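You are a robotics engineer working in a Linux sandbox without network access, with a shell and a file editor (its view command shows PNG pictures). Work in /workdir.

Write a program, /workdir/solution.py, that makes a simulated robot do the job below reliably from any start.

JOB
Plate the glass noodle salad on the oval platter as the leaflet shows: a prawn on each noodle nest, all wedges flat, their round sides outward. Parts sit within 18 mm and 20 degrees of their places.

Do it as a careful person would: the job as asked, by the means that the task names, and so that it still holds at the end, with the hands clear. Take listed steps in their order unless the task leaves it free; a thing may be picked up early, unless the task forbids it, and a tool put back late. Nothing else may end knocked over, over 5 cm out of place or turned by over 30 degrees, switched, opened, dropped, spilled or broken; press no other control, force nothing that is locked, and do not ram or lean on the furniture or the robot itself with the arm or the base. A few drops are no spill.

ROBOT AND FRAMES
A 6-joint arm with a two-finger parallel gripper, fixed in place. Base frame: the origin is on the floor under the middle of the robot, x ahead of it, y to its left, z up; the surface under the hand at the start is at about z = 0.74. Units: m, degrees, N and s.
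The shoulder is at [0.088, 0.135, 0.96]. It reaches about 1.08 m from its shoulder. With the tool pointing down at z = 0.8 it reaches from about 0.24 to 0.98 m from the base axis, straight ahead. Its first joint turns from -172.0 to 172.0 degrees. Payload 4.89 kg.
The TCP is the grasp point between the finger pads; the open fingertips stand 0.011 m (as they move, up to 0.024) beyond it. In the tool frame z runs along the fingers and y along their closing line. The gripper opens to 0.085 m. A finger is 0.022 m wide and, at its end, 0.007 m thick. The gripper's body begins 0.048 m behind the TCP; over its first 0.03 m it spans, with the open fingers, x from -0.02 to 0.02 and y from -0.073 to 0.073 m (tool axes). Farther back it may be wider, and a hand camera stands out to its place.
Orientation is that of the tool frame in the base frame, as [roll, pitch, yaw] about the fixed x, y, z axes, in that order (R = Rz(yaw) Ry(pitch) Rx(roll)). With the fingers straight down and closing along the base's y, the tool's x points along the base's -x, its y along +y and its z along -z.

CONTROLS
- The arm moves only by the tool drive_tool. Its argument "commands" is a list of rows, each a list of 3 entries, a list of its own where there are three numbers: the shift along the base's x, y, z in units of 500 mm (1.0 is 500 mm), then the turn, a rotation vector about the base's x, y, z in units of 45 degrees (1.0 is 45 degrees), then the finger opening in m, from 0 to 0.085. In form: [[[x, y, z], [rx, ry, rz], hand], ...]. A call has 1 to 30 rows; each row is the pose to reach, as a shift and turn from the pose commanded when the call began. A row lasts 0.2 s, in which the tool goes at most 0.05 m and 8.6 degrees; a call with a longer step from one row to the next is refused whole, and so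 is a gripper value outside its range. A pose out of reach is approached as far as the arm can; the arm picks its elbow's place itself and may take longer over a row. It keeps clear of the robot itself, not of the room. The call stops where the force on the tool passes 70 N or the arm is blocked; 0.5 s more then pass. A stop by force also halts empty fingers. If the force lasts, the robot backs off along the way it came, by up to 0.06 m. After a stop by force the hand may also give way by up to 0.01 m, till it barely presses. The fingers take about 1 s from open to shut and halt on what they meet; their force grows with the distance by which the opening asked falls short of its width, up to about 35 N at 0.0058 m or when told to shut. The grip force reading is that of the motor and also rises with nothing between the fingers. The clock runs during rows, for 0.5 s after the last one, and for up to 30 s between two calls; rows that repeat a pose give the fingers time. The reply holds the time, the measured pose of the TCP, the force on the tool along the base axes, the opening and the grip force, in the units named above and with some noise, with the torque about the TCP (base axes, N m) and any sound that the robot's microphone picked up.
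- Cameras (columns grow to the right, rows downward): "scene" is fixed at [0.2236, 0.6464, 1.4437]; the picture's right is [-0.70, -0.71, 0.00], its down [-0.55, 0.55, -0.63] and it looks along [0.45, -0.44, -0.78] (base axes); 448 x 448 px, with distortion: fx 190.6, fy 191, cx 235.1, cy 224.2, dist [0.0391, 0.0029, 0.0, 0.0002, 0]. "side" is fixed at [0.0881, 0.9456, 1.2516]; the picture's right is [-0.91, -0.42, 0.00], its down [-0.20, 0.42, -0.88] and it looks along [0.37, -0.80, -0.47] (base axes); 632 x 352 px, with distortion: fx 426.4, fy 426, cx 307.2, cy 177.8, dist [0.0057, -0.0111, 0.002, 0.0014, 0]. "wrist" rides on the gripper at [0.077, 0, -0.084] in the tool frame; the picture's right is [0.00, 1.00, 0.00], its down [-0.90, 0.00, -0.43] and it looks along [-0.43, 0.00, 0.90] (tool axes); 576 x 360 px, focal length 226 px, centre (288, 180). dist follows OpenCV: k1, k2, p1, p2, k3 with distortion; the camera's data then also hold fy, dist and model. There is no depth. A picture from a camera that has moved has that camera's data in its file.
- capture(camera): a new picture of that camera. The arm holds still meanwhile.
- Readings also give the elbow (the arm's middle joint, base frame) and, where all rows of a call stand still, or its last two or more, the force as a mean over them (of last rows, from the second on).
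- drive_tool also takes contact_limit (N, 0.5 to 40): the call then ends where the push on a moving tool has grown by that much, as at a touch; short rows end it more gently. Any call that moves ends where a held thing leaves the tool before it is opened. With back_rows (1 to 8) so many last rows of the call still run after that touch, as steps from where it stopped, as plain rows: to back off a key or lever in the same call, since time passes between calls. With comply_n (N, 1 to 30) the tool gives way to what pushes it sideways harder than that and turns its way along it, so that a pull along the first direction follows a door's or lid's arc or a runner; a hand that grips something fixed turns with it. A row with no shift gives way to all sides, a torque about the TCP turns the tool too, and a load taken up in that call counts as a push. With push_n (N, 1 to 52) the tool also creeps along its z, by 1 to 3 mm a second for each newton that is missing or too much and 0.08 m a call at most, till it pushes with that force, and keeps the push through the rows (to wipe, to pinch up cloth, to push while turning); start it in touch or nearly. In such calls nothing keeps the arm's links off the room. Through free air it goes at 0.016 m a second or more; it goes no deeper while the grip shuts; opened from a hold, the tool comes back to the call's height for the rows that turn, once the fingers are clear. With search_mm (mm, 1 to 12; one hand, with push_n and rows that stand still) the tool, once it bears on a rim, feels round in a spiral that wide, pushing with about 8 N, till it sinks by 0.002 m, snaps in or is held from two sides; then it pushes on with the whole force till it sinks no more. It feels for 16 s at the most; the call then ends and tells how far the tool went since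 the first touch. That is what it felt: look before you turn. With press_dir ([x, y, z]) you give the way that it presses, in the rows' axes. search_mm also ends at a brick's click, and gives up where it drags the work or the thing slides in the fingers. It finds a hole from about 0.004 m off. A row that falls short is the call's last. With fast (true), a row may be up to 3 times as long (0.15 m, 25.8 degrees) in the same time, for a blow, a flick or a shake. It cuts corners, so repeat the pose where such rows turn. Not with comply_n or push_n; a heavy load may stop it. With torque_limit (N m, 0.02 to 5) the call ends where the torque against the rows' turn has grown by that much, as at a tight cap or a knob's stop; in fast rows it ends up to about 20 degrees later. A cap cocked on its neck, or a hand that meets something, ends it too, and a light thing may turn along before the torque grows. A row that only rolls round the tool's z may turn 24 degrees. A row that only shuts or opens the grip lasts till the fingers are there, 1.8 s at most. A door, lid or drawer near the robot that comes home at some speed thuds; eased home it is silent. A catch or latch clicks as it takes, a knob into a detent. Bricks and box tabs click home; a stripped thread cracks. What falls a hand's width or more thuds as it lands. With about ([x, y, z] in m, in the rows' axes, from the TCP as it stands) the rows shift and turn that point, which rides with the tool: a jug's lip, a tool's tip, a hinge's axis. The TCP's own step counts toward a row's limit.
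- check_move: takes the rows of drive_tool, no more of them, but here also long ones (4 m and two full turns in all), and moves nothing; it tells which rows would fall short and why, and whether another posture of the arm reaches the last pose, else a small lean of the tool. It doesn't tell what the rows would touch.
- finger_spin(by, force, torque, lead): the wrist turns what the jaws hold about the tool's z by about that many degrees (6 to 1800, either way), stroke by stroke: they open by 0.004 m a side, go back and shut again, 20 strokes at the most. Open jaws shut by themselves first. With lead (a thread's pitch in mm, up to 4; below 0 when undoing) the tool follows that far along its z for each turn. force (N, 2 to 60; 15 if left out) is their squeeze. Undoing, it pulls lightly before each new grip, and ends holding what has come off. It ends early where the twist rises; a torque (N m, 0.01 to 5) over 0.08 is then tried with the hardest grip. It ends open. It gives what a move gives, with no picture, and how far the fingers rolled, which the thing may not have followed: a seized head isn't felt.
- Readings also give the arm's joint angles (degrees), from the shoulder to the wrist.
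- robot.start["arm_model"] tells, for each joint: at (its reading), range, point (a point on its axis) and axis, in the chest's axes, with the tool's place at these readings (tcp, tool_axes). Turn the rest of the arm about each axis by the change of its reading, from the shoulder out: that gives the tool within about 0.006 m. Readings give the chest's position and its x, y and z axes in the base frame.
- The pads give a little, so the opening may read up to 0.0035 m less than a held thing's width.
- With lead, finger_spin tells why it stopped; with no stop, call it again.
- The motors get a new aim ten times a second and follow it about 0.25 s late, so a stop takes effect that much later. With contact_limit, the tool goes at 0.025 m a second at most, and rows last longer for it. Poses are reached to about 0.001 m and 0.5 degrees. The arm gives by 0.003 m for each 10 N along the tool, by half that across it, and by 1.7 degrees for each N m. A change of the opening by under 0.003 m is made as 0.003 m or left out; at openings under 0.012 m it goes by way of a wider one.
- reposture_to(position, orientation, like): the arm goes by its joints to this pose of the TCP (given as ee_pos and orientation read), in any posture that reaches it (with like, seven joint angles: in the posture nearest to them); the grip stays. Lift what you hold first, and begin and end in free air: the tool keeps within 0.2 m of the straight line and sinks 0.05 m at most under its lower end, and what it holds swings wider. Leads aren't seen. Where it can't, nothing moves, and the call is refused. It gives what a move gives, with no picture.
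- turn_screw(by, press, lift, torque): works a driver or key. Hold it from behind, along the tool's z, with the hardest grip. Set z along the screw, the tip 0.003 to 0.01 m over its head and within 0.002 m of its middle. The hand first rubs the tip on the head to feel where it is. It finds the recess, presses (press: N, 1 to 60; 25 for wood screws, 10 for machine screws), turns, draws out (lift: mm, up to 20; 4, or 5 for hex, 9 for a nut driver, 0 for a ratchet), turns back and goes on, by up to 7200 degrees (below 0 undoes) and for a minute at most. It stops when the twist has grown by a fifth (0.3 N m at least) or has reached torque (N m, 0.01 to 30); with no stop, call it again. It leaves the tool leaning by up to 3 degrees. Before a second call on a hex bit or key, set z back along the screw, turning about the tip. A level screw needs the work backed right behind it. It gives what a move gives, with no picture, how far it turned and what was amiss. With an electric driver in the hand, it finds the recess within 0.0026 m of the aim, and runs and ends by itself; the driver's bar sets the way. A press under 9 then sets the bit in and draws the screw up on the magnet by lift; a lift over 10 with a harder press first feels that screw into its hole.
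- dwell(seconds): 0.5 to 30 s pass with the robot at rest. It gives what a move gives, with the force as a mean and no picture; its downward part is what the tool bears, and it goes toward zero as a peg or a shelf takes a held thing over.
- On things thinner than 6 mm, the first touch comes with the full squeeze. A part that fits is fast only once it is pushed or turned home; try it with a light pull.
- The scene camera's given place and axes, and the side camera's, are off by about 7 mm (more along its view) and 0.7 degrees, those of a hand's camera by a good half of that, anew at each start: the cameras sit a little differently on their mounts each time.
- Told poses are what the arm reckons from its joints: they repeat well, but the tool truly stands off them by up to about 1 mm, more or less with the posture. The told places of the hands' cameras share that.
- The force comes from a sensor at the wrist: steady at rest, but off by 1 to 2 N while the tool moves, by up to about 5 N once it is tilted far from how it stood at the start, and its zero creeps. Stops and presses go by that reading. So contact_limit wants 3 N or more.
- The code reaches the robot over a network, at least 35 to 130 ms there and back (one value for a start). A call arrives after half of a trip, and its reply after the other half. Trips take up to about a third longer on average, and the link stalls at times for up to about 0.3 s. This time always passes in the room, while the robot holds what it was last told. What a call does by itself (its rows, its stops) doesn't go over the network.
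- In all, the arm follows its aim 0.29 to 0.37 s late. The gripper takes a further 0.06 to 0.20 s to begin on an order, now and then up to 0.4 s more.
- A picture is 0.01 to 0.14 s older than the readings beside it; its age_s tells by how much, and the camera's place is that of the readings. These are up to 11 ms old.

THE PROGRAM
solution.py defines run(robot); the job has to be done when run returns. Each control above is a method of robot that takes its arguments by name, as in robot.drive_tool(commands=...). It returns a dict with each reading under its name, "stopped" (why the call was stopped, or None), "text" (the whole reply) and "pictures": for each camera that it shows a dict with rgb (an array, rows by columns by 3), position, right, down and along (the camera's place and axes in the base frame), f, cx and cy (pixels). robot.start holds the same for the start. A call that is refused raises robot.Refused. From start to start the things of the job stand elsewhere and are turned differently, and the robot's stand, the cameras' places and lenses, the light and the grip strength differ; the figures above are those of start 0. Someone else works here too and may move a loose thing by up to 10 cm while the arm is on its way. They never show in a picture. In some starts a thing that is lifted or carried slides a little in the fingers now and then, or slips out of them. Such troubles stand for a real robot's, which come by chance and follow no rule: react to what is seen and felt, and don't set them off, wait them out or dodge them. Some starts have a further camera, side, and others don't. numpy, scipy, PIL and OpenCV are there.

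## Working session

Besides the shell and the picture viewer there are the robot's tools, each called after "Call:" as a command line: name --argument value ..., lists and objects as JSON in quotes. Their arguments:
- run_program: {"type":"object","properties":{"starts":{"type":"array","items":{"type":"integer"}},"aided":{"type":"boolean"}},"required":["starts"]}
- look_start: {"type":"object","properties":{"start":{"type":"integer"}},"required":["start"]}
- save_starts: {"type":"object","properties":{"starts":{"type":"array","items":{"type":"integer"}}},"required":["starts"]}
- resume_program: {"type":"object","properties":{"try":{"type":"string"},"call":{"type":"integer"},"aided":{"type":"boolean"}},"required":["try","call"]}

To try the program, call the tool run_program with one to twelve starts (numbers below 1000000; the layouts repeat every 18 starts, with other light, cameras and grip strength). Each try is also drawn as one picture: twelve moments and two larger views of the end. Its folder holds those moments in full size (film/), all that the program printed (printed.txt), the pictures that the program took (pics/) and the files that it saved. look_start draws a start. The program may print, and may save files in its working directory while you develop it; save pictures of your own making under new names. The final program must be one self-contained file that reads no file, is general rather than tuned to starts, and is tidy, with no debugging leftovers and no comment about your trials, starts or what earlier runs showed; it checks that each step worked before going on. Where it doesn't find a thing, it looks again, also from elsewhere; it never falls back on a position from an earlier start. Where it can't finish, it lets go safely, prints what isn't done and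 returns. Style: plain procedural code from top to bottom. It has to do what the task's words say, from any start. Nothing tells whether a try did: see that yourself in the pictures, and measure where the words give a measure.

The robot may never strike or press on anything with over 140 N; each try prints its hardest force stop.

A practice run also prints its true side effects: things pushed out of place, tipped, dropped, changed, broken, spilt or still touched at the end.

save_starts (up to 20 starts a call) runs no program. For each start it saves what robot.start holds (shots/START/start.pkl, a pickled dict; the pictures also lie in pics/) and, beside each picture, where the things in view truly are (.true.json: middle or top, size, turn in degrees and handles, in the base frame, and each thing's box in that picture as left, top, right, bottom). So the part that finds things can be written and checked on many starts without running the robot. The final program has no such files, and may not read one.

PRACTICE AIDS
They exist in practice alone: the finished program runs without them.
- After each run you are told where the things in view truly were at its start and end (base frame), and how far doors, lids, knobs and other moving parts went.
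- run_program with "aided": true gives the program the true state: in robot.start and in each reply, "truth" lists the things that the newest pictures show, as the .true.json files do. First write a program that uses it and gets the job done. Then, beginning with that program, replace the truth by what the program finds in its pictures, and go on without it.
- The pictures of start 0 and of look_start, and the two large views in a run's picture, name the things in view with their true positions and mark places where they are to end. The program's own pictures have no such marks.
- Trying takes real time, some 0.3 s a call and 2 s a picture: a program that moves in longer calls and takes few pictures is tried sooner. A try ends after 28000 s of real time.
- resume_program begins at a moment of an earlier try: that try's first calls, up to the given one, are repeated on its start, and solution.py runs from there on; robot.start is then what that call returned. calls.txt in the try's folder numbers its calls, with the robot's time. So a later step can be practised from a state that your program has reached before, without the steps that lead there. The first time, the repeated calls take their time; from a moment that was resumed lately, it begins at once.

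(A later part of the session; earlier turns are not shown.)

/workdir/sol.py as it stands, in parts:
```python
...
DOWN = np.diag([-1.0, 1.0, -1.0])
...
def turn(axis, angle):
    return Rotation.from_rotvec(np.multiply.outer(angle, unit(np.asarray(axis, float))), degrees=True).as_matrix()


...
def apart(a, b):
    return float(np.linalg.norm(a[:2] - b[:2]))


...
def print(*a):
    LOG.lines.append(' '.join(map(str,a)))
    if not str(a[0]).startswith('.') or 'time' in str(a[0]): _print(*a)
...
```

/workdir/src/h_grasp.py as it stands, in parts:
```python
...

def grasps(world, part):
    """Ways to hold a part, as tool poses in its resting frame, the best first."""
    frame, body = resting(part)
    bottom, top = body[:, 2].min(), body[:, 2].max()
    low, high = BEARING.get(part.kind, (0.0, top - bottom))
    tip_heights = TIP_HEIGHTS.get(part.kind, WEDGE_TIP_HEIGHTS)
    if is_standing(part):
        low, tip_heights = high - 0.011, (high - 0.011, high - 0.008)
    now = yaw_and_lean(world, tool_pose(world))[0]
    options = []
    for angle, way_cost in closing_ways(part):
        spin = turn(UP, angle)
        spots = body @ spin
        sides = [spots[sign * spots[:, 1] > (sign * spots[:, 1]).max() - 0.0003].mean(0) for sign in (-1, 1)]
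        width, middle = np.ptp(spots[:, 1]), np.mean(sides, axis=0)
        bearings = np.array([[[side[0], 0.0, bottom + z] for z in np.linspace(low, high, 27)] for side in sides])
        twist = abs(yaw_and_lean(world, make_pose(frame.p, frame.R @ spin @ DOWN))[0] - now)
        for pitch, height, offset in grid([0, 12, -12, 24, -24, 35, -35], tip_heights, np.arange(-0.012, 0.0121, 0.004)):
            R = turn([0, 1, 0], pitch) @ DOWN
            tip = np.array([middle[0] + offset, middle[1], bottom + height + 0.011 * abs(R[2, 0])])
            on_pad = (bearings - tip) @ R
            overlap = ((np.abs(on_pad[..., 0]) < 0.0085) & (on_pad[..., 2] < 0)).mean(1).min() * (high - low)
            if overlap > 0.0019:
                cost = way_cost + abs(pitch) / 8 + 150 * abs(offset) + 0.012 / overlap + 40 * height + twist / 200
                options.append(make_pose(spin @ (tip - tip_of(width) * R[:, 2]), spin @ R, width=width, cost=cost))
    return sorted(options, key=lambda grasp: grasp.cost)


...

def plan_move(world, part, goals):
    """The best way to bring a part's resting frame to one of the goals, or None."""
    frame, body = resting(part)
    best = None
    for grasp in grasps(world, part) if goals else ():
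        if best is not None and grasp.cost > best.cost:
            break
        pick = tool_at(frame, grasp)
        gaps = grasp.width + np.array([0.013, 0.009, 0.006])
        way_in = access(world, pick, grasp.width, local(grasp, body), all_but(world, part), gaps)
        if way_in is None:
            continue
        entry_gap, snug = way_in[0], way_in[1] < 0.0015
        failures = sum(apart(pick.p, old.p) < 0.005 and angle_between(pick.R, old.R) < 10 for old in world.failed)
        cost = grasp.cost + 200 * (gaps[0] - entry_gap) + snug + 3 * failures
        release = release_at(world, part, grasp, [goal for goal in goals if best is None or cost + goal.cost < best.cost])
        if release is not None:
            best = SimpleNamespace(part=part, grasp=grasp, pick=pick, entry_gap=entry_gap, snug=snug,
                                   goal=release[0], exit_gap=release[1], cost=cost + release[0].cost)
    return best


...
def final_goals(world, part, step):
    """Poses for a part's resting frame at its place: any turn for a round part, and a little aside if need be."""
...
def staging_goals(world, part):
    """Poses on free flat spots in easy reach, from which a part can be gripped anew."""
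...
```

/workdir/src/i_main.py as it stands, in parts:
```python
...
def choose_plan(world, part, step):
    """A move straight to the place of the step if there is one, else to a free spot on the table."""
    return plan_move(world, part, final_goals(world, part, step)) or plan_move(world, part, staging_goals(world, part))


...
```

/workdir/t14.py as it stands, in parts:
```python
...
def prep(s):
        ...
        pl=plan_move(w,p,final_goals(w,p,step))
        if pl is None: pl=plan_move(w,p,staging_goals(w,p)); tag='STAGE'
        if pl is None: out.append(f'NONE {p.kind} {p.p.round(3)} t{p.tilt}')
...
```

View /workdir/pics/a.png

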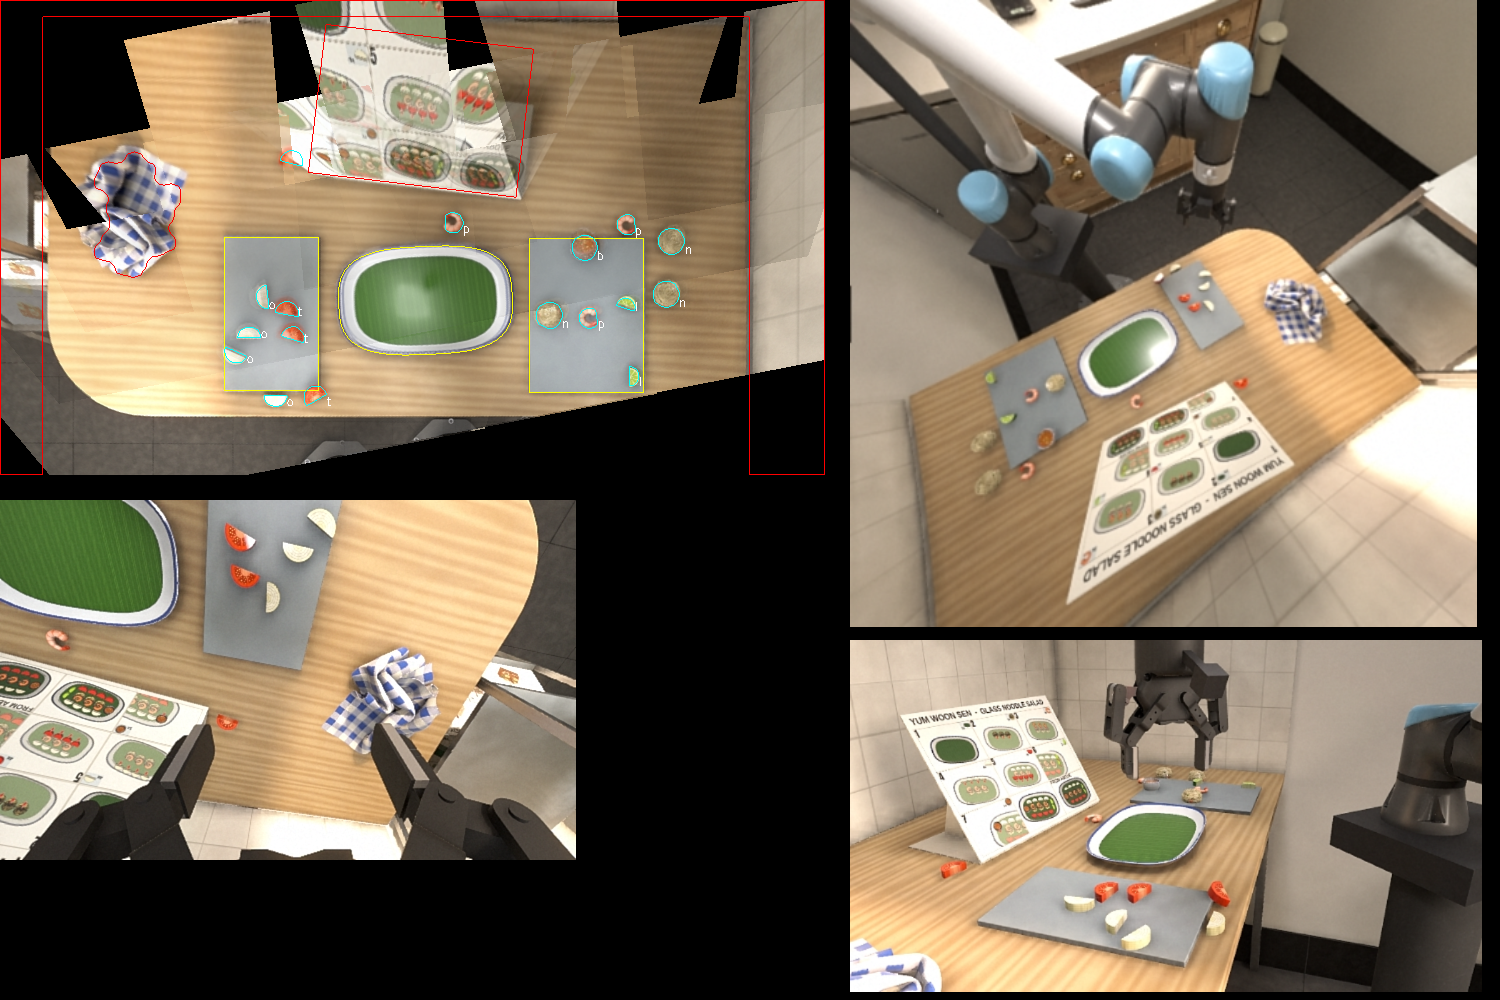

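```bash
cd /workdir && export OMP_NUM_THREADS=1 OPENBLAS_NUM_THREADS=1 && python - <<'E'
p='src/h_grasp.py'; s=open(p).read()
s=s.replace('''def grasps(world, part):
    """Ways to hold a part, as tool poses in its resting frame, the best first."""''','''def grasps(world, part, roll):
    """Ways to hold a part, as tool poses in its resting frame, the best first; roll leans the pads against its sides."""''')
s=s.replace("[[[side[0], 0.0, bottom + z] for z","[[[side[0], side[1], bottom + z] for z")
s=s.replace("            R = turn([0, 1, 0], pitch) @ DOWN\n            tip =","            R = turn([1, 0, 0], roll) @ turn([0, 1, 0], pitch) @ DOWN\n            tip =")
s=s.replace("def plan_move(world, part, goals):","def plan_move(world, part, goals, roll=0):").replace("for grasp in grasps(world, part) if goals","for grasp in grasps(world, part, roll) if goals")
open(p,'w').write(s)
p='src/i_main.py'; s=open(p).read()
s=s.replace('''    return plan_move(world, part, final_goals(world, part, step)) or plan_move(world, part, staging_goals(world, part))
''','''    plan = plan_move(world, part, final_goals(world, part, step))
    for roll in (0, 7, -7, 14, -14):
        plan = plan or plan_move(world, part, staging_goals(world, part), roll)
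    return plan
''')
open(p,'w').write(s)
s=open('t14.py').read()
s=s.replace("pl=plan_move(w,p,staging_goals(w,p)); tag","pl=choose_plan(w,p,step); tag")
open('t14.py','w').write(s)
E
./build.sh; python t14.py 12 13 0; python - <<'E'
from t14 import *
w=prep(12)
p=[q for q in w.parts if apart(q.p,np.array([.366,.841]))<.01][0]
for r in (7,-7,14,-14):
    pl=plan_move(w,p,staging_goals(w,p),r); print(r,pl and (round(pl.cost,1),pl.pick.R[:,2].round(2),pl.grasp.p.round(4),pl.entry_gap,pl.snug))
E
```

```text
12 4 onion[-0.001  0.518] t0 c18.5 w0.046 lean12 snug0 r2  | STAGEtomato[0.366 0.841] t0 c5.0 w0.025 lean14 snug0 r2 
13 2 prawn[ 0.265 -0.008] t0 c6.5 w0.040 lean24 snug0 r2 
0 4 only 16 | prawn[ 0.323 -0.123] t21 c8.8 w0.038 lean5 snug0 r2  | STAGEonion[0.317 0.492] t0 c12.1 w0.046 lean12 snug1 r2 
7 (np.float64(5.0), array([ 0.21, -0.11, -0.97]), array([-0.0044, -0.0029,  0.0238]), np.float64(0.038), False)
-7 (np.float64(5.3), array([ 0.21, -0.11, -0.97]), array([-0.0044, -0.0029,  0.0238]), np.float64(0.03800000000007226), False)
14 (np.float64(7.7), array([ 0.21,  0.13, -0.97]), array([-0.0035, -0.0058,  0.0245]), np.float64(0.038), False)
-14 (np.float64(8.0), array([ 0.21,  0.13, -0.97]), array([-0.0035, -0.0058,  0.0245]), np.float64(0.03800000000007226), False)
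```

Call:
run_program --starts '[30,35,18,27]' --aided true

```text
start 30: the program ran to its end; ended at 964 s after 693 calls; force stops 0; side effects: none; picture: runs/011_start30/film.png
truly, at the start (base frame, m): oval platter middle [0.354, 0.449, 0.751], turned -42.0 degrees; glass noodle nest middle [0.705, 0.121, 0.753], turned 2.0 degrees; prawn middle [0.747, 0.274, 0.747], turned -46.0 degrees; glass noodle nest middle [0.509, 0.255, 0.763], turned -62.0 degrees; prawn middle [0.562, 0.194, 0.757], turned -45.0 degrees; glass noodle nest middle [0.787, 0.189, 0.753], turned -25.0 degrees; prawn middle [0.502, 0.523, 0.747], turned 132.0 degrees; tomato wedge middle [0.063, 0.475, 0.755], turned -15.0 degrees; onion wedge middle [0.002, 0.639, 0.756], turned 111.0 degrees; tomato wedge middle [0.121, 0.588, 0.756], turned -62.0 degrees; onion wedge middle [0.058, 0.652, 0.756], turned -45.0 degrees; tomato wedge middle [0.147, 0.633, 0.756], turned -55.0 degrees; onion wedge middle [0.125, 0.684, 0.756], turned 52.0 degrees; tomato wedge middle [0.366, 0.841, 0.746], turned -58.0 degrees; onion wedge middle [-0.001, 0.518, 0.746], turned 134.0 degrees; lime wedge middle [0.636, 0.163, 0.756], turned -62.0 degrees
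truly, at the end (base frame, m): oval platter middle [0.354, 0.449, 0.751], turned -42.0 degrees; glass noodle nest middle [0.355, 0.448, 0.759], turned -41.0 degrees; prawn middle [0.312, 0.49, 0.779], turned -42.0 degrees; glass noodle nest middle [0.312, 0.489, 0.759], turned -58.0 degrees; prawn middle [0.354, 0.448, 0.779], turned -3.0 degrees; glass noodle nest middle [0.397, 0.41, 0.759], turned -37.0 degrees; prawn middle [0.395, 0.408, 0.779], turned 38.0 degrees; tomato wedge middle [0.293, 0.422, 0.752], turned 138.0 degrees; onion wedge middle [0.448, 0.438, 0.752], turned -42.0 degrees; tomato wedge middle [0.258, 0.459, 0.752], turned 138.0 degrees; onion wedge middle [0.374, 0.511, 0.752], turned -42.0 degrees; tomato wedge middle [0.332, 0.386, 0.752], turned 138.0 degrees; onion wedge middle [0.333, 0.541, 0.752], turned -42.0 degrees; tomato wedge middle [0.373, 0.354, 0.752], turned 138.0 degrees; onion wedge middle [0.412, 0.477, 0.752], turned -42.0 degrees; lime wedge middle [0.456, 0.386, 0.752], turned -132.0 degrees
. time 964.1 real 1109

start 35: the program ran to its end; ended at 1232 s after 848 calls; force stops 0; side effects: none; picture: runs/011_start35/film.png
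truly, at the start (base frame, m): oval platter middle [0.366, 0.478, 0.751], turned -145.0 degrees; glass noodle nest middle [0.403, 0.192, 0.763], turned 155.0 degrees; prawn middle [0.467, 0.082, 0.747], turned 142.0 degrees; glass noodle nest middle [0.51, 0.267, 0.763], turned -56.0 degrees; prawn middle [0.581, 0.216, 0.757], turned -46.0 degrees; glass noodle nest middle [0.778, 0.259, 0.76], turned -147.0 degrees; prawn middle [0.747, 0.146, 0.747], turned -108.0 degrees; tomato wedge middle [0.249, 0.612, 0.751], turned 152.0 degrees; onion wedge middle [0.012, 0.606, 0.756], turned -15.0 degrees; tomato wedge middle [0.157, 0.624, 0.756], turned -62.0 degrees; onion wedge middle [0.093, 0.687, 0.756], turned -45.0 degrees; tomato wedge middle [0.211, 0.677, 0.756], turned -28.0 degrees; onion wedge middle [0.14, 0.702, 0.756], turned 137.0 degrees; tomato wedge middle [0.272, 0.878, 0.746], turned -76.0 degrees; onion wedge middle [0.179, 0.856, 0.754], turned -106.0 degrees; lime wedge middle [0.659, 0.197, 0.756], turned -95.0 degrees
truly, at the end (base frame, m): oval platter middle [0.366, 0.478, 0.751], turned -145.0 degrees; glass noodle nest middle [0.368, 0.477, 0.759], turned 162.0 degrees; prawn middle [0.32, 0.442, 0.779], turned 35.0 degrees; glass noodle nest middle [0.32, 0.442, 0.759], turned -52.0 degrees; prawn middle [0.417, 0.507, 0.779], turned 116.0 degrees; glass noodle nest middle [0.415, 0.511, 0.759], turned -145.0 degrees; prawn middle [0.367, 0.476, 0.779], turned 73.0 degrees; tomato wedge middle [0.335, 0.383, 0.752], turned -144.0 degrees; onion wedge middle [0.353, 0.541, 0.752], turned 36.0 degrees; tomato wedge middle [0.382, 0.415, 0.752], turned -144.0 degrees; onion wedge middle [0.311, 0.511, 0.752], turned 35.0 degrees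; tomato wedge middle [0.424, 0.444, 0.752], turned -145.0 degrees; onion wedge middle [0.273, 0.479, 0.752], turned 35.0 degrees; tomato wedge middle [0.467, 0.478, 0.752], turned -145.0 degrees; onion wedge middle [0.397, 0.568, 0.752], turned 35.0 degrees; lime wedge middle [0.451, 0.564, 0.752], turned -54.0 degrees
Looking for another nest.
Looking for another prawn.
The tomato did not come up.
. time 1232.0 real 1366

start 18: the program ran to its end; ended at 1860 s after 1076 calls; force stops 0; side effects: none; picture: runs/011_start18/film.png
truly, at the start (base frame, m): oval platter middle [0.522, 0.136, 0.751], turned -90.0 degrees; glass noodle nest middle [0.342, 0.039, 0.753], turned 121.0 degrees; prawn middle [0.631, -0.082, 0.757], turned 17.0 degrees; glass noodle nest middle [0.459, -0.113, 0.763], turned 34.0 degrees; prawn middle [0.534, -0.198, 0.757], turned -6.0 degrees; glass noodle nest middle [0.687, -0.319, 0.753], turned -42.0 degrees; prawn middle [0.323, -0.123, 0.752], turned 87.0 degrees; tomato wedge middle [0.338, 0.253, 0.746], turned -136.0 degrees; onion wedge middle [0.381, 0.513, 0.756], turned -24.0 degrees; tomato wedge middle [0.472, 0.383, 0.756], turned 117.0 degrees; onion wedge middle [0.452, 0.47, 0.756], turned -90.0 degrees; tomato wedge middle [0.528, 0.38, 0.756], turned -73.0 degrees; onion wedge middle [0.531, 0.445, 0.756], turned -34.0 degrees; tomato wedge middle [0.341, 0.16, 0.746], turned 120.0 degrees; onion wedge middle [0.317, 0.492, 0.746], turned 104.0 degrees; lime wedge middle [0.528, -0.282, 0.756], turned -103.0 degrees
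truly, at the end (base frame, m): oval platter middle [0.522, 0.136, 0.751], turned -90.0 degrees; glass noodle nest middle [0.523, 0.193, 0.759], turned 121.0 degrees; prawn middle [0.523, 0.08, 0.779], turned -11.0 degrees; glass noodle nest middle [0.523, 0.135, 0.759], turned 78.0 degrees; prawn middle [0.525, 0.194, 0.779], turned -90.0 degrees; glass noodle nest middle [0.523, 0.078, 0.759], turned -10.0 degrees; prawn middle [0.523, 0.138, 0.779], turned -51.0 degrees; tomato wedge middle [0.467, 0.215, 0.752], turned 90.0 degrees; onion wedge middle [0.583, 0.111, 0.752], turned -90.0 degrees; tomato wedge middle [0.464, 0.11, 0.752], turned 90.0 degrees; onion wedge middle [0.583, 0.162, 0.752], turned -90.0 degrees; tomato wedge middle [0.467, 0.058, 0.752], turned 90.0 degrees; onion wedge middle [0.579, 0.215, 0.752], turned -90.0 degrees; tomato wedge middle [0.464, 0.162, 0.752], turned 90.0 degrees; onion wedge middle [0.318, 0.493, 0.746], turned 91.0 degrees; lime wedge middle [0.501, 0.018, 0.752], turned -180.0 degrees
Looking for another onion.
Looking for another onion.
Looking for another onion.
Looking for another onion.
Looking for another onion.
Looking for another onion.
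Looking for another onion.
Looking for another onion.
. time 1860.0 real 1979
Not done: the onion at (0.078, 0.056) on the platter.

start 27: the program ran to its end; ended at 987 s after 698 calls; force stops 0; side effects: none; picture: runs/011_start27/film.png
truly, at the start (base frame, m): oval platter middle [0.373, 0.39, 0.751], turned -45.0 degrees; glass noodle nest middle [0.411, 0.127, 0.763], turned -126.0 degrees; prawn middle [0.689, 0.042, 0.747], turned 135.0 degrees; glass noodle nest middle [0.509, 0.184, 0.763], turned -62.0 degrees; prawn middle [0.569, 0.141, 0.757], turned -112.0 degrees; glass noodle nest middle [0.612, 0.239, 0.763], turned -83.0 degrees; prawn middle [0.535, -0.033, 0.757], turned -37.0 degrees; tomato wedge middle [0.125, 0.354, 0.746], turned -66.0 degrees; onion wedge middle [0.035, 0.517, 0.756], turned 176.0 degrees; tomato wedge middle [0.121, 0.518, 0.756], turned -62.0 degrees; onion wedge middle [0.058, 0.581, 0.756], turned -45.0 degrees; tomato wedge middle [0.175, 0.571, 0.756], turned -28.0 degrees; onion wedge middle [0.112, 0.635, 0.756], turned -62.0 degrees; tomato wedge middle [0.305, 0.637, 0.746], turned -73.0 degrees; onion wedge middle [0.009, 0.677, 0.746], turned 152.0 degrees; lime wedge middle [0.636, 0.092, 0.756], turned -62.0 degrees
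truly, at the end (base frame, m): oval platter middle [0.373, 0.39, 0.751], turned -45.0 degrees; glass noodle nest middle [0.373, 0.391, 0.759], turned -171.0 degrees; prawn middle [0.335, 0.431, 0.779], turned -44.0 degrees; glass noodle nest middle [0.332, 0.43, 0.759], turned -61.0 degrees; prawn middle [0.418, 0.351, 0.779], turned 34.0 degrees; glass noodle nest middle [0.414, 0.35, 0.759], turned -84.0 degrees; prawn middle [0.375, 0.391, 0.779], turned -7.0 degrees; tomato wedge middle [0.28, 0.407, 0.752], turned 135.0 degrees; onion wedge middle [0.435, 0.414, 0.752], turned -45.0 degrees; tomato wedge middle [0.313, 0.367, 0.752], turned 135.0 degrees; onion wedge middle [0.397, 0.452, 0.752], turned -44.0 degrees; tomato wedge middle [0.351, 0.33, 0.752], turned 135.0 degrees; onion wedge middle [0.358, 0.486, 0.752], turned -45.0 degrees; tomato wedge middle [0.39, 0.297, 0.752], turned 136.0 degrees; onion wedge middle [0.47, 0.376, 0.752], turned -44.0 degrees; lime wedge middle [0.443, 0.292, 0.752], turned -135.0 degrees
The nest is not where it seemed to be.
. time 986.5 real 1141
```

```bash
cd /workdir; grep -n -E "onion\[3[01][0-9], 49|Looking|step \('onion|plan onion" runs/011_start18/trace.txt | cut -c1-330 | head -40; for s in 30 35 18 27; do echo == $s; grep -E "^\. (end|push)" runs/011_start$s/trace.txt | sed -E "s/\. end \('//; s/', .*\) \[/ [/" | tr '\n' ';'; echo; done
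```

```text
4:. stock bowl[357, -342, 761] y0 t24 s2.20 | lime[529, -282, 756] y-102 t0 s1.61 err[1, 0, 0],1,t0 | prawn[535, -199, 757] y-5 t0 s1.55 err[1, -1, 0],1,t0 | onion[532, 446, 756] y-34 t0 s1.54 err[1, 1, 0],0,t0 | tomato[341, 160, 746] y120 t0 s1.54 err[0, 0, 0],0,t0 | tomato[473, 384, 756] y117 t0 s1.54 err[1, 1, 0],-0,t0 | toma
85:. step ('onion', -0.078, 0.056, 0) 1 417.9
87:. plan onion cost 1.3 width 0.0210 entry 0.0340 snug False lean 0 rel [0.0005, -0.0001, 0.0198] goal [0.5792, 0.2138, 0.7528] 
98:. step ('onion', -0.026, 0.06, 0) 1 465.5
100:. plan onion cost 1.3 width 0.0210 entry 0.0340 snug False lean 0 rel [0.0005, -0.0001, 0.0198] goal [0.5832, 0.1618, 0.7528] 
111:. step ('onion', 0.026, 0.06, 0) 1 514.6
112:. look16 onion[382, 513, 756] y-23 t0 s1.91 err[1, 0, 0],1,t0 | onion[318, 492, 746] y104 t0 s1.76 err[1, 0, 0],-0,t0
113:. plan onion cost 1.3 width 0.0210 entry 0.0340 snug False lean 0 rel [0.0005, -0.0001, 0.0198] goal [0.5832, 0.1098, 0.7528] 
124:. step ('onion', 0.078, 0.056, 0) 1 564.7
125:. look18 onion[317, 492, 746] y104 t0 s1.75 err[0, 0, 0],0,t0
126:. plan onion cost 6.4 width 0.0210 entry 0.0340 snug True lean 0 rel [0.0005, -0.0001, 0.028] goal [0.5792, 0.0578, 0.7528] 
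135:. step ('onion', 0.078, 0.056, 0) 2 611.2
136:Looking for another onion.
138:. stock nest[524, 194, 759] y0 t0 s1.49 err[1, 1, 0],-0,t0 | nest[524, 79, 759] y0 t0 s1.72 err[1, 1, 0],0,t0 | prawn[524, 80, 779] y-10 t0 s1.78 err[1, 0, 0],1,t0 | nest[524, 135, 759] y0 t0 s1.57 err[1, 0, 0],-0,t0 | prawn[524, 138, 779] y-50 t0 s1.77 err[1, 0, 0],1,t0 | prawn[525, 194, 779] y-89 t0 s1.90 err[0, 0, 0],1,t0
139:. look21 onion[318, 492, 746] y102 t0 s1.77 err[2, 0, 0],0,t0
140:. plan onion cost 6.4 width 0.0210 entry 0.0340 snug True lean 0 rel [0.0005, -0.0001, 0.028] goal [0.5792, 0.0578, 0.7528] 
149:. step ('onion', 0.078, 0.056, 0) 3 711.2
150:Looking for another onion.
152:. stock nest[524, 194, 759] y0 t0 s1.49 err[1, 1, 0],-0,t0 | nest[524, 79, 759] y0 t0 s1.72 err[1, 1, 0],0,t0 | prawn[524, 80, 779] y-10 t0 s1.78 err[1, 0, 0],1,t0 | nest[524, 135, 759] y0 t0 s1.57 err[1, 0, 0],-0,t0 | prawn[524, 138, 779] y-50 t0 s1.77 err[1, 0, 0],1,t0 | prawn[525, 194, 779] y-89 t0 s1.90 err[0, 0, 0],1,t0
153:. look24 onion[318, 493, 746] y101 t0 s1.82 err[2, 1, 0],0,t0
154:. plan onion cost 6.4 width 0.0210 entry 0.0340 snug True lean 0 rel [0.0005, -0.0001, 0.028] goal [0.5792, 0.0578, 0.7528] 
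164:. step ('onion', 0.078, 0.056, 0) 4 820.9
165:Looking for another onion.
167:. stock nest[524, 194, 759] y0 t0 s1.49 err[1, 1, 0],-0,t0 | nest[524, 79, 759] y0 t0 s1.72 err[1, 1, 0],0,t0 | prawn[524, 80, 779] y-10 t0 s1.78 err[1, 0, 0],1,t0 | nest[524, 135, 759] y0 t0 s1.57 err[1, 0, 0],-0,t0 | prawn[524, 138, 779] y-50 t0 s1.77 err[1, 0, 0],1,t0 | prawn[525, 194, 779] y-89 t0 s1.90 err[0, 0, 0],1,t0
168:. look27 onion[316, 495, 746] y97 t0 s1.78 err[1, 1, 0],0,t0
169:. plan onion cost 6.4 width 0.0210 entry 0.0340 snug True lean 0 rel [0.0005, -0.0001, 0.028] goal [0.5792, 0.0578, 0.7528] 
178:. step ('onion', 0.078, 0.056, 0) 5 928.8
179:Looking for another onion.
181:. stock nest[524, 194, 759] y0 t0 s1.49 err[1, 1, 0],-0,t0 | nest[524, 79, 759] y0 t0 s1.72 err[1, 1, 0],0,t0 | prawn[524, 80, 779] y-10 t0 s1.78 err[1, 0, 0],1,t0 | nest[524, 135, 759] y0 t0 s1.57 err[1, 0, 0],-0,t0 | prawn[524, 138, 779] y-50 t0 s1.77 err[1, 0, 0],1,t0 | prawn[525, 194, 779] y-89 t0 s1.90 err[0, 0, 0],1,t0
182:. look30 onion[317, 494, 746] y98 t0 s1.82 err[2, 0, 0],1,t0
183:. plan onion cost 6.4 width 0.0210 entry 0.0340 snug True lean 0 rel [0.0005, -0.0001, 0.028] goal [0.5792, 0.0578, 0.7528] 
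192:. step ('onion', 0.078, 0.056, 0) 6 1038.8
193:Looking for another onion.
195:. stock nest[524, 194, 759] y0 t0 s1.49 err[1, 1, 0],-0,t0 | nest[524, 79, 759] y0 t0 s1.72 err[1, 1, 0],0,t0 | prawn[524, 80, 779] y-10 t0 s1.78 err[1, 0, 0],1,t0 | nest[524, 135, 759] y0 t0 s1.57 err[1, 0, 0],-0,t0 | prawn[524, 138, 779] y-50 t0 s1.77 err[1, 0, 0],1,t0 | prawn[525, 194, 779] y-89 t0 s1.90 err[0, 0, 0],1,t0
196:. look33 onion[317, 494, 746] y96 t0 s1.88 err[1, 0, 0],-0,t0
197:. plan onion cost 6.4 width 0.0210 entry 0.0340 snug True lean 0 rel [0.0005, -0.0001, 0.028] goal [0.5792, 0.0578, 0.7528] 
206:. step ('onion', 0.078, 0.056, 0) 7 1147.2
207:Looking for another onion.
209:. stock nest[524, 194, 759] y0 t0 s1.49 err[1, 1, 0],-0,t0 | nest[524, 79, 759] y0 t0 s1.72 err[1, 1, 0],0,t0 | prawn[524, 80, 779] y-10 t0 s1.78 err[1, 0, 0],1,t0 | nest[524, 135, 759] y0 t0 s1.57 err[1, 0, 0],-0,t0 | prawn[524, 138, 779] y-50 t0 s1.77 err[1, 0, 0],1,t0 | prawn[525, 194, 779] y-89 t0 s1.90 err[0, 0, 0],1,t0
210:. look36 onion[318, 494, 746] y95 t0 s1.82 err[2, 0, 0],-0,t0
== 30
nest [-57.3   2.4] 0 0 1.84 1;nest [0.8 0. ] 0 0 1.61 1;nest [58.9 -0.8] 0 0 1.86 1;prawn [58.8 -2.7] 0 0 1.76 1;prawn [ 0.5 -0.9] 2 0 1.61 1;prawn [-58.2   2.1] 2 0 1.72 1;onion [-76.7  54.3] 0 0 1.6 1;onion [-25.3  59.6] 0 0 1.35 1;onion [24.7 59.6] 0 0 1.63 1;onion [77. 55.] 0 0 1.68 1;tomato [-77.6 -57. ] 0 0 1.6 1;tomato [-26.6 -61.4] 0 0 1.59 1;tomato [ 26.  -61.2] 0 0 1.64 1;tomato [ 78.4 -57.2] 1 0 1.46 1;lime [118.1  22.2] 2 0 1.59 1;lime [117.7 -22. ] 0 0 1.54 1;bowl [-115.    -2.8] 0 0 1.35 1;
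== 35
. push 0.06 [0.7532, 0.1764, 0.7715] [0.7673, 0.1608, 0.7761];. push 0.06 [0.7597, 0.1676, 0.7715] [0.7738, 0.152, 0.7761];. push 0.06 [0.7651, 0.1616, 0.7715] [0.7791, 0.1458, 0.7761];nest [-58.8  -1.9] 0 0 1.51 1;nest [ 0.1 -0.6] 0 0 1.22 1;nest [58.2 -2.6] 0 0 1.62 2;prawn [57.8 -4.9] 0 0 1.57 1;prawn [-0.  -1.9] -4 0 1.71 1;prawn [-59.3  -2.8] -1 0 1.56 1;onion [-75.8  55.2] 0 0 1.48 1;onion [-26.2  59. ] 0 0 1.58 1;onion [25.5 59.5] 0 0 1.48 1;onion [77.  56.2] -1 0 1.5 2;tomato [-81.  -58.5] 0 0 1.5 2;tomato [-24.3 -60.3] 0 0 1.48 1;tomato [ 26.7 -61.2] 1 0 1.59 1;tomato [ 82.1 -58.7] 0 0 1.5 1;lime [118.3  21.7] 0 0 1.61 1;lime [118.5 -23.7] 1 0 1.52 4;bowl [-113.5    2.8] 0 0 1.28 1;
== 18
nest [-57.8   1.3] 0 0 1.49 1;nest [0.4 1.1] 0 0 1.57 1;nest [56.3  1.1] 0 0 1.72 1;prawn [55.5  0.8] 1 0 1.68 1;prawn [-2.7  0.3] 2 0 1.65 1;prawn [-58.6   2.7] 0 0 1.81 1;onion [-79.6  56.8] 0 0 1.48 1;onion [-27.1  60.8] 1 0 1.56 1;onion [25.2 60.4] 0 0 1.51 1;tomato [-79.1 -55.9] 0 0 1.48 1;tomato [-26.9 -59. ] 0 0 1.5 1;tomato [ 26.  -58.8] 0 0 1.61 1;tomato [ 78.  -55.5] 1 0 1.32 1;lime [117.   22.7] 0 0 1.62 1;lime [117.3 -21. ] 1 0 1.5 1;bowl [-116.6    2.1] 0 0 1.41 1;
== 27
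nest [-56.5  -0.2] 0 0 1.8 1;nest [0.5 0. ] 0 0 1.46 1;nest [58.6  1. ] 0 0 1.92 2;prawn [59.4  3.8] -1 0 1.66 1;prawn [1.1 1.3] 0 0 1.56 1;prawn [-56.3   1.9] -1 0 1.76 1;onion [-78.1  57.4] 0 0 1.69 1;onion [-27.   61.3] 0 0 1.74 1;onion [26.8 60.6] 0 0 1.76 1;onion [78.3 57.9] 1 0 1.76 1;tomato [-77.6 -53.8] 0 0 1.75 1;tomato [-26.2 -59.2] 0 0 1.68 1;tomato [ 26.9 -58.2] 0 0 1.71 1;tomato [ 77.7 -54. ] 1 0 1.62 1;lime [117.7  25.2] 0 0 1.57 1;lime [118.8 -20.7] 0 0 1.6 1;bowl [-116.4   -0.2] 0 0 1.71 1;
```

```bash
cd /workdir && cat runs/011_start*/trace.txt | grep -E "^\. held" | sort -k3,3 -k4,4n | awk '{k=$3; n[k]++; if(n[k]<=5) print}' | cut -c1-120; echo; cat runs/011_start*/trace.txt | grep -E "^\. empty" | sort -k3,3 -k4,4nr | awk '{k=$3; n[k]++; if(n[k]<=3) print}' | cut -c1-100; cat runs/011_start*/trace.txt | grep -E "^\. short" | cut -c1-150
```

```text
. held bowl 1.38 d[1.1, 1.0, 0.6] a0 f17.0 []
. held bowl 1.44 d[0.1, 1.2, -2.1] a0 f5.9 []
. held bowl 1.51 d[0.1, 0.3, 0.5] a0 f6.0 []
. held bowl 1.51 d[1.3, 0.2, -0.7] a0 f17.1 []
. held bowl 1.63 d[-0.4, 0.7, -0.1] a0 f17.5 []
. held lime 1.28 d[-1.3, 1.0, -0.7] a3 f1.0 []
. held lime 1.31 d[0.2, -0.2, -0.2] a1 f1.8 true [-0.3, -0.2, -0.1] y1 t0
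. held lime 1.42 d[-2.1, 0.0, 2.4] a2 f1.3 []
. held lime 1.45 d[-2.0, 1.6, 0.3] a3 f1.0 []
. held lime 1.48 d[0.4, -0.8, -0.9] a3 f1.8 []
. held nest 0.63 d[0.1, -3.0, -0.0] a0 f0.2 []
. held nest 0.66 d[0.2, -1.7, 6.8] a0 f0.1 []
. held nest 1.52 d[-0.3, 0.1, -0.7] a0 f1.0 true [-1.2, 0.2, -0.1] y2 t0
. held nest 1.59 d[-1.3, -1.7, -2.0] a0 f1.9 true [-1.4, -1.1, -2.8] y154 t19
. held nest 1.65 d[-3.0, -1.3, -1.3] a0 f1.3 true [-2.5, -1.2, -0.8] y2 t1
. held onion 0.71 d[-0.2, -2.4, 2.6] a6 f0.0 []
. held onion 0.74 d[0.2, 1.9, -0.1] a4 f0.0 []
. held onion 0.76 d[-2.0, -0.1, 2.3] a8 f0.0 []
. held onion 0.79 d[-0.5, 2.3, 0.2] a7 f0.1 []
. held onion 0.80 d[-1.5, 0.5, 0.9] a7 f0.0 []
. held prawn 1.12 d[-1.2, -1.2, 1.3] a5 f0.1 true [-2.1, -0.7, -0.3] y-0 t0
. held prawn 1.13 d[-2.2, 0.8, 3.0] a5 f0.4 true [-0.1, 0.7, -1.1] y-2 t0
. held prawn 1.14 d[-1.4, -0.6, 4.2] a7 f1.4 true [0.3, -0.1, -0.8] y-2 t0
. held prawn 1.15 d[-3.5, 1.8, 6.1] a8 f1.6 true [-0.5, 1.1, -1.0] y-1 t0
. held prawn 1.21 d[-0.9, -0.7, 0.6] a5 f0.4 true [0.9, -1.3, -0.3] y0 t0
. held tomato 0.60 d[0.4, -1.8, -3.7] a11 f0.0 []
. held tomato 1.38 d[-1.3, 0.4, 2.4] a2 f1.4 true [-0.8, 0.3, -0.4] y-0 t0
. held tomato 1.38 d[-2.2, -1.2, 1.6] a4 f1.1 true [-1.3, 0.7, -1.1] y1 t0
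. held tomato 1.40 d[-0.4, 1.2, -1.1] a2 f1.1 true [0.3, 0.1, -0.0] y0 t0
. held tomato 1.40 d[-0.7, -1.4, 1.6] a1 f0.7 true [0.0, -0.2, -0.7] y0 t0

. empty bowl 0.55 d[6.9, 5.4, -0.4] a0 f0.1 []
. empty bowl 0.34 d[-0.1, 4.1, -0.6] a0 f0.0 []
. empty bowl 0.27 d[-0.1, -2.7, -1.2] a0 f0.0 []
. empty lime 1.18 d[0.5, 3.5, -2.4] a9 f0.1 []
. empty lime 0.88 d[-2.7, -3.7, -1.0] a2 f0.0 []
. empty lime 0.88 d[-9.3, -4.4, 3.5] a4 f0.2 []
. empty nest 0.89 d[2.7, 1.2, -2.3] a0 f0.1 []
. empty nest 0.87 d[5.1, 3.2, -1.7] a0 f0.0 []
. empty nest 0.85 d[-1.3, -3.9, 2.8] a0 f0.0 []
. empty onion 1.05 d[-1.9, -2.8, -0.4] a4 f0.0 []
. empty onion 1.00 d[-11.4, 3.4, -1.8] a10 f0.1 []
. empty onion 1.00 d[7.8, -2.9, -0.9] a10 f0.0 []
. empty prawn 1.32 d[-2.3, -0.9, 14.4] a16 f0.0 true [-8.5, -2.5, 23.3] y-1 t0
. empty prawn 0.49 d[2.8, 3.3, 1.4] a5 f0.1 true [-1.1, 0.8, 24.6] y0 t0
. empty prawn 0.44 d[-4.3, -1.9, -1.3] a11 f0.0 true [0.1, -0.5, 24.5] y-0 t0
. empty tomato 1.09 d[-11.5, -1.6, -0.2] a12 f0.1 []
. empty tomato 1.00 d[16.4, -1.4, 14.6] a10 f0.0 []
. empty tomato 0.93 d[15.3, -1.3, 0.2] a11 f0.0 []
. short stopped in row 15: the force on the tool changed by as much as was asked; the commanded pose now lies on the row's line, as far along as the t
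. short stopped in row 4: the held thing left the tool; the commanded pose is now the measured one [0.3172, 0.4931, 0.8065] [-0.7, 1.0, -0.7] 0.0205 0
. short stopped in row 11: the force on the tool changed by as much as was asked; the commanded pose now lies on the row's line, as far along as the t
. short stopped in row 15: the force on the tool changed by as much as was asked; the commanded pose now lies on the row's line, as far along as the t
. short stopped in row 15: the force on the tool changed by as much as was asked; the commanded pose now lies on the row's line, as far along as the t
. short stopped in row 15: the force on the tool changed by as much as was asked; the commanded pose now lies on the row's line, as far along as the t
. short stopped in row 16: the force on the tool changed by as much as was asked; the commanded pose now lies on the row's line, as far along as the t
. short stopped in row 15: the force on the tool changed by as much as was asked; the commanded pose now lies on the row's line, as far along as the t
```

```bash
cd /workdir && sed -n '125,134p;139,148p;153,163p' runs/011_start18/trace.txt | cut -c1-260; echo; grep -n -B12 -A3 -E "^Looking|did not" runs/011_start35/trace.txt | cut -c1-200 | head -70; grep -A4 "^\. push" runs/011_start35/trace.txt | cut -c1-200
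```

```text
. look18 onion[317, 492, 746] y104 t0 s1.75 err[0, 0, 0],0,t0
. plan onion cost 6.4 width 0.0210 entry 0.0340 snug True lean 0 rel [0.0005, -0.0001, 0.028] goal [0.5792, 0.0578, 0.7528] 
. down 0.0005 None [0.268, -0.2737, -0.964] [-0.2, 0.3, 1.4]
. grip 0.0206 0.0217 [1.1, 1.8, 1.7]
. held onion 0.93 d[-6.6, -0.3, -0.9] a14 f0.1 []
. held onion 0.85 d[-3.9, 2.1, -0.6] a26 f0.1 []
. platter [0.6124, -0.6562, 0.0] 0.1575 69
. placed [-0.215, -0.1308, 0.3] None [-1.4, 1.1, 0.1] 0.0
. empty onion 0.47 d[-0.4, -2.0, -1.4] a6 f0.0 []
. look19 onion[585, 111, 752] y-91 t0 s1.59 err[2, 0, 0],-1,t0 | nest[524, 77, 759] y0 t0 s1.23 err[1, -1, 0],0,t0
. look21 onion[318, 492, 746] y102 t0 s1.77 err[2, 0, 0],0,t0
. plan onion cost 6.4 width 0.0210 entry 0.0340 snug True lean 0 rel [0.0005, -0.0001, 0.028] goal [0.5792, 0.0578, 0.7528] 
. down 0.0003 None [-0.0175, 0.0154, -1.164] [-1.2, 0.9, -0.2]
. grip 0.0206 0.0211 [1.4, 2.2, 1.4]
. held onion 0.84 d[-1.8, 1.5, -1.0] a9 f0.0 []
. held onion 0.76 d[-2.0, -0.1, 2.3] a8 f0.0 []
. platter [-0.4092, -0.0973, 0.0] 0.0448 59
. placed [-0.515, 0.4692, -0.3] None [-0.4, 1.0, 0.1] 0.1
. empty onion 0.74 d[2.6, 2.5, -7.6] a17 f0.0 []
. look22 lime[576, 19, 752] y179 t0 s0.77 | onion[583, 110, 752] y-90 t0 s1.20 err[0, -1, 0],0,t0 | prawn[524, 80, 779] y-11 t0 s1.90 err[1, 0, 0],0,t0
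. look24 onion[318, 493, 746] y101 t0 s1.82 err[2, 1, 0],0,t0
. plan onion cost 6.4 width 0.0210 entry 0.0340 snug True lean 0 rel [0.0005, -0.0001, 0.028] goal [0.5792, 0.0578, 0.7528] 
. down 0.0005 None [-0.0189, -0.0722, -0.964] [-1.2, 0.8, 0.8]
. grip 0.0206 0.0223 [3.2, 2.9, 2.5]
. short stopped in row 4: the held thing left the tool; the commanded pose is now the measured one [0.3172, 0.4931, 0.8065] [-0.7, 1.0, -0.7] 0.0205 0.1 797.8 [0.0001, 0.0007, 0.0237] [48.5, 25.4, 0.0, 113.4, 138.5, 89.9, 127.6] []
. held onion 0.81 d[-2.3, 1.7, -1.4] a4 f0.0 []
. held onion 0.80 d[-1.5, 0.5, 0.9] a7 f0.0 []
. platter [-0.4905, -0.3095, 0.0] 0.0897 57
. placed [-0.015, -0.0308, -0.3] None [-0.1, 0.6, 0.2] 0.1
. empty onion 0.73 d[-3.9, 4.5, 2.8] a8 f0.0 []
. look25 onion[584, 110, 752] y-91 t0 s1.48 err[1, -1, 0],-1,t0 | prawn[524, 80, 779] y-11 t0 s1.91 err[1, 0, 0],0,t0

31-. look4 nest[780, 259, 758] y-1 t14 s1.51 err[2, 0, -2],0,t19 | lime[739, 192, 749] y43 t90 s1.30
32-. plan nest cost 1.7 width 0.0520 entry 0.0650 snug False lean 14 rel [0.0, 0.0, 0.0126] goal [0.4144, 0.5109, 0.759] 
33-. down -0.0003 None [0.5652, -0.2805, -0.2796] [0.1, -0.6, 1.3]
34-. grip 0.0512 0.0515 [0.1, 0.6, 0.5]
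35-. grip 0.0508 0.0515 [0.6, 0.5, 0.2]
36-. held nest 0.63 d[0.1, -3.0, -0.0] a0 f0.2 []
37-. held nest 0.66 d[0.2, -1.7, 6.8] a0 f0.1 []
38-. platter [0.0982, 0.3904, 0.0] 0.1209 71
39-. placed [0.3721, -0.2899, -0.4488] None [0.4, 0.2, 0.8] 0.1
40-. empty nest 0.45 d[3.6, 2.0, 0.4] a0 f0.2 []
41-. look5 nest[368, 475, 758] y0 t0 s1.69 err[0, -2, -1],-0,t0
42-. step ('nest', 0.058, 0.0, 0) 2 226.3
43:Looking for another nest.
44-. look6 nest[368, 477, 758] y0 t0 s1.22 err[0, 0, -1],-0,t0
45-. stock nest[322, 440, 758] y0 t0 s1.67 err[2, -2, -1],0,t0 | nest[368, 477, 758] y0 t0 s1.22 err[0, 0, -1],-0,t0 | bowl[562, 389, 757] y2 t19 s1.80 | onion[141, 701, 756] y137 t0 s1.70 err[1, -1, 
46-. look7 nest[778, 258, 758] y-1 t14 s1.40 err[0, -1, -2],0,t19 | lime[739, 191, 749] y43 t90 s1.29
--
76-. grip 0.0394 0.0394 [0.0, 0.1, 0.2]
77-. grip 0.039 0.0394 [0.0, 0.1, 0.1]
78-. grip 0.0386 0.0382 [0.2, 0.5, 0.4]
79-. grip 0.0382 0.0386 [0.2, 0.0, 0.0]
80-. grip 0.0378 0.0382 [2.1, 1.0, 1.5]
81-. held prawn 1.22 d[-1.9, 1.3, 3.3] a7 f1.6 true [0.8, 0.6, -0.7] y-2 t0
82-. held prawn 1.14 d[-1.4, -0.6, 4.2] a7 f1.4 true [0.3, -0.1, -0.8] y-2 t0
83-. platter [-0.2757, 0.0159, 0.0] 0.0041 78
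84-. placed [-0.4615, 0.9187, 0.5533] None [0.4, -1.2, 0.8] 1.3
85-. empty prawn 0.40 d[2.8, 2.7, 0.1] a7 f0.0 true [0.9, -0.1, 24.3] y-2 t0
86-. look12 prawn[368, 475, 778] y75 t0 s1.52 err[1, -1, -1],2,t0 | prawn[417, 507, 778] y115 t0 s1.76 err[0, 0, -1],-1,t0 | nest[319, 441, 758] y0 t0 s1.81 err[-1, -1, -1],0,t0
87-. step ('prawn', -0.058, 0.0, 0) 1 440.5
88:Looking for another prawn.
89-. look13 nest[320, 442, 758] y0 t0 s1.51 err[0, 0, -1],0,t0 | prawn[369, 476, 778] y76 t0 s1.67 err[2, 0, -1],3,t0
90-. stock nest[368, 477, 758] y0 t0 s1.22 err[0, 0, -1],-0,t0 | nest[416, 509, 758] y0 t0 s1.62 err[1, -2, -1],0,t0 | prawn[418, 507, 778] y116 t0 s1.74 err[1, 0, -1],-0,t0 | prawn[368, 475, 778] y75
91-. look14 
--
162-. placed [-0.4505, 0.7607, 0.1] None [0.2, -0.4, 1.5] 2.3
163-. empty onion 0.50 d[6.4, 1.5, -0.7] a4 f0.0 []
164-. look27 onion[398, 567, 752] y35 t0 s1.40 err[1, -1, 0],-0,t0 | onion[354, 540, 752] y36 t0 s1.63 err[1, -1, 0],-0,t0 | nest[412, 512, 758] y0 t0 s0.71 err[-3, 1, -1],0,t0
165-. step ('tomato', -0.078, -0.056, 180) 1 781.1
166-. look28 tomato[251, 613, 750] y157 t15 s1.73 err[1, -1, -1],-0,t15 | tomato[211, 676, 756] y-28 t0 s1.90 err[0, -1, 0],-0,t0
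167-. plan tomato cost 1.9 width 0.0250 entry 0.0380 snug False lean 15 rel [0.0045, -0.0001, 0.0197] goal [0.336, 0.3864, 0.7525] 
168-. down 0.0002 None [0.3451, 0.0632, 0.2022] [0.7, -1.1, 2.1]
169-. grip 0.0246 0.0246 [0.6, 0.5, 0.2]
170-. grip 0.0242 0.0246 [0.1, 0.4, 0.6]
171-. held tomato 0.60 d[0.4, -1.8, -3.7] a11 f0.0 []
172-. short stopped in row 16: the force on the tool changed by as much as was asked; the commanded pose now lies on the row's line, as far along as the tool got [0.2501, 0.6105, 0.7775] [1.0, -0.9, 1
173-. placed [0.2, -0.4, 7.1] stopped in row 16: the force on the tool changed by as much as was asked; the commanded pose now lies on the row's line, as far along as the tool got [1.0, -0.9, 1.9] 0.1
174:The tomato did not come up.
175-. look29 tomato[252, 615, 750] y157 t17 s1.71 err[1, -1, -1],0,t15 | tomato[211, 677, 756] y-28 t0 s1.91 err[0, 0, 0],0,t0
176-. step ('tomato', -0.078, -0.056, 180) 2 819.7
177-. look30 tomato[252, 615, 750] y157 t16 s1.66 err[1, -1, -1],0,t15 | tomato[211, 676, 756] y-28 t0 s1.88 err[0, -1, 0],0,t0
. push 0.06 [0.7532, 0.1764, 0.7715] [0.7673, 0.1608, 0.7761]
. look41 lime[746, 183, 749] y42 t90 s1.15
. step ('lime', 0.118, -0.022, -90) 2 1081.5
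. look42 lime[746, 183, 749] y42 t90 s1.22
. push 0.06 [0.7597, 0.1676, 0.7715] [0.7738, 0.152, 0.7761]
. look43 lime[752, 177, 749] y-138 t90 s1.46
. step ('lime', 0.118, -0.022, -90) 3 1102.2
. look44 lime[752, 177, 749] y-139 t90 s1.48
. push 0.06 [0.7651, 0.1616, 0.7715] [0.7791, 0.1458, 0.7761]
. look45 lime[767, 159, 746] y-138 t0 s1.72
. step ('lime', 0.118, -0.022, -90) 4 1123.2
. look46 lime[767, 159, 746] y-139 t0 s1.79
. plan lime cost 1.3 width 0.0190 entry 0.0320 snug False lean 0 rel [0.0004, -0.0, 0.0198] goal [0.476, 0.5277, 0.7525] 
```

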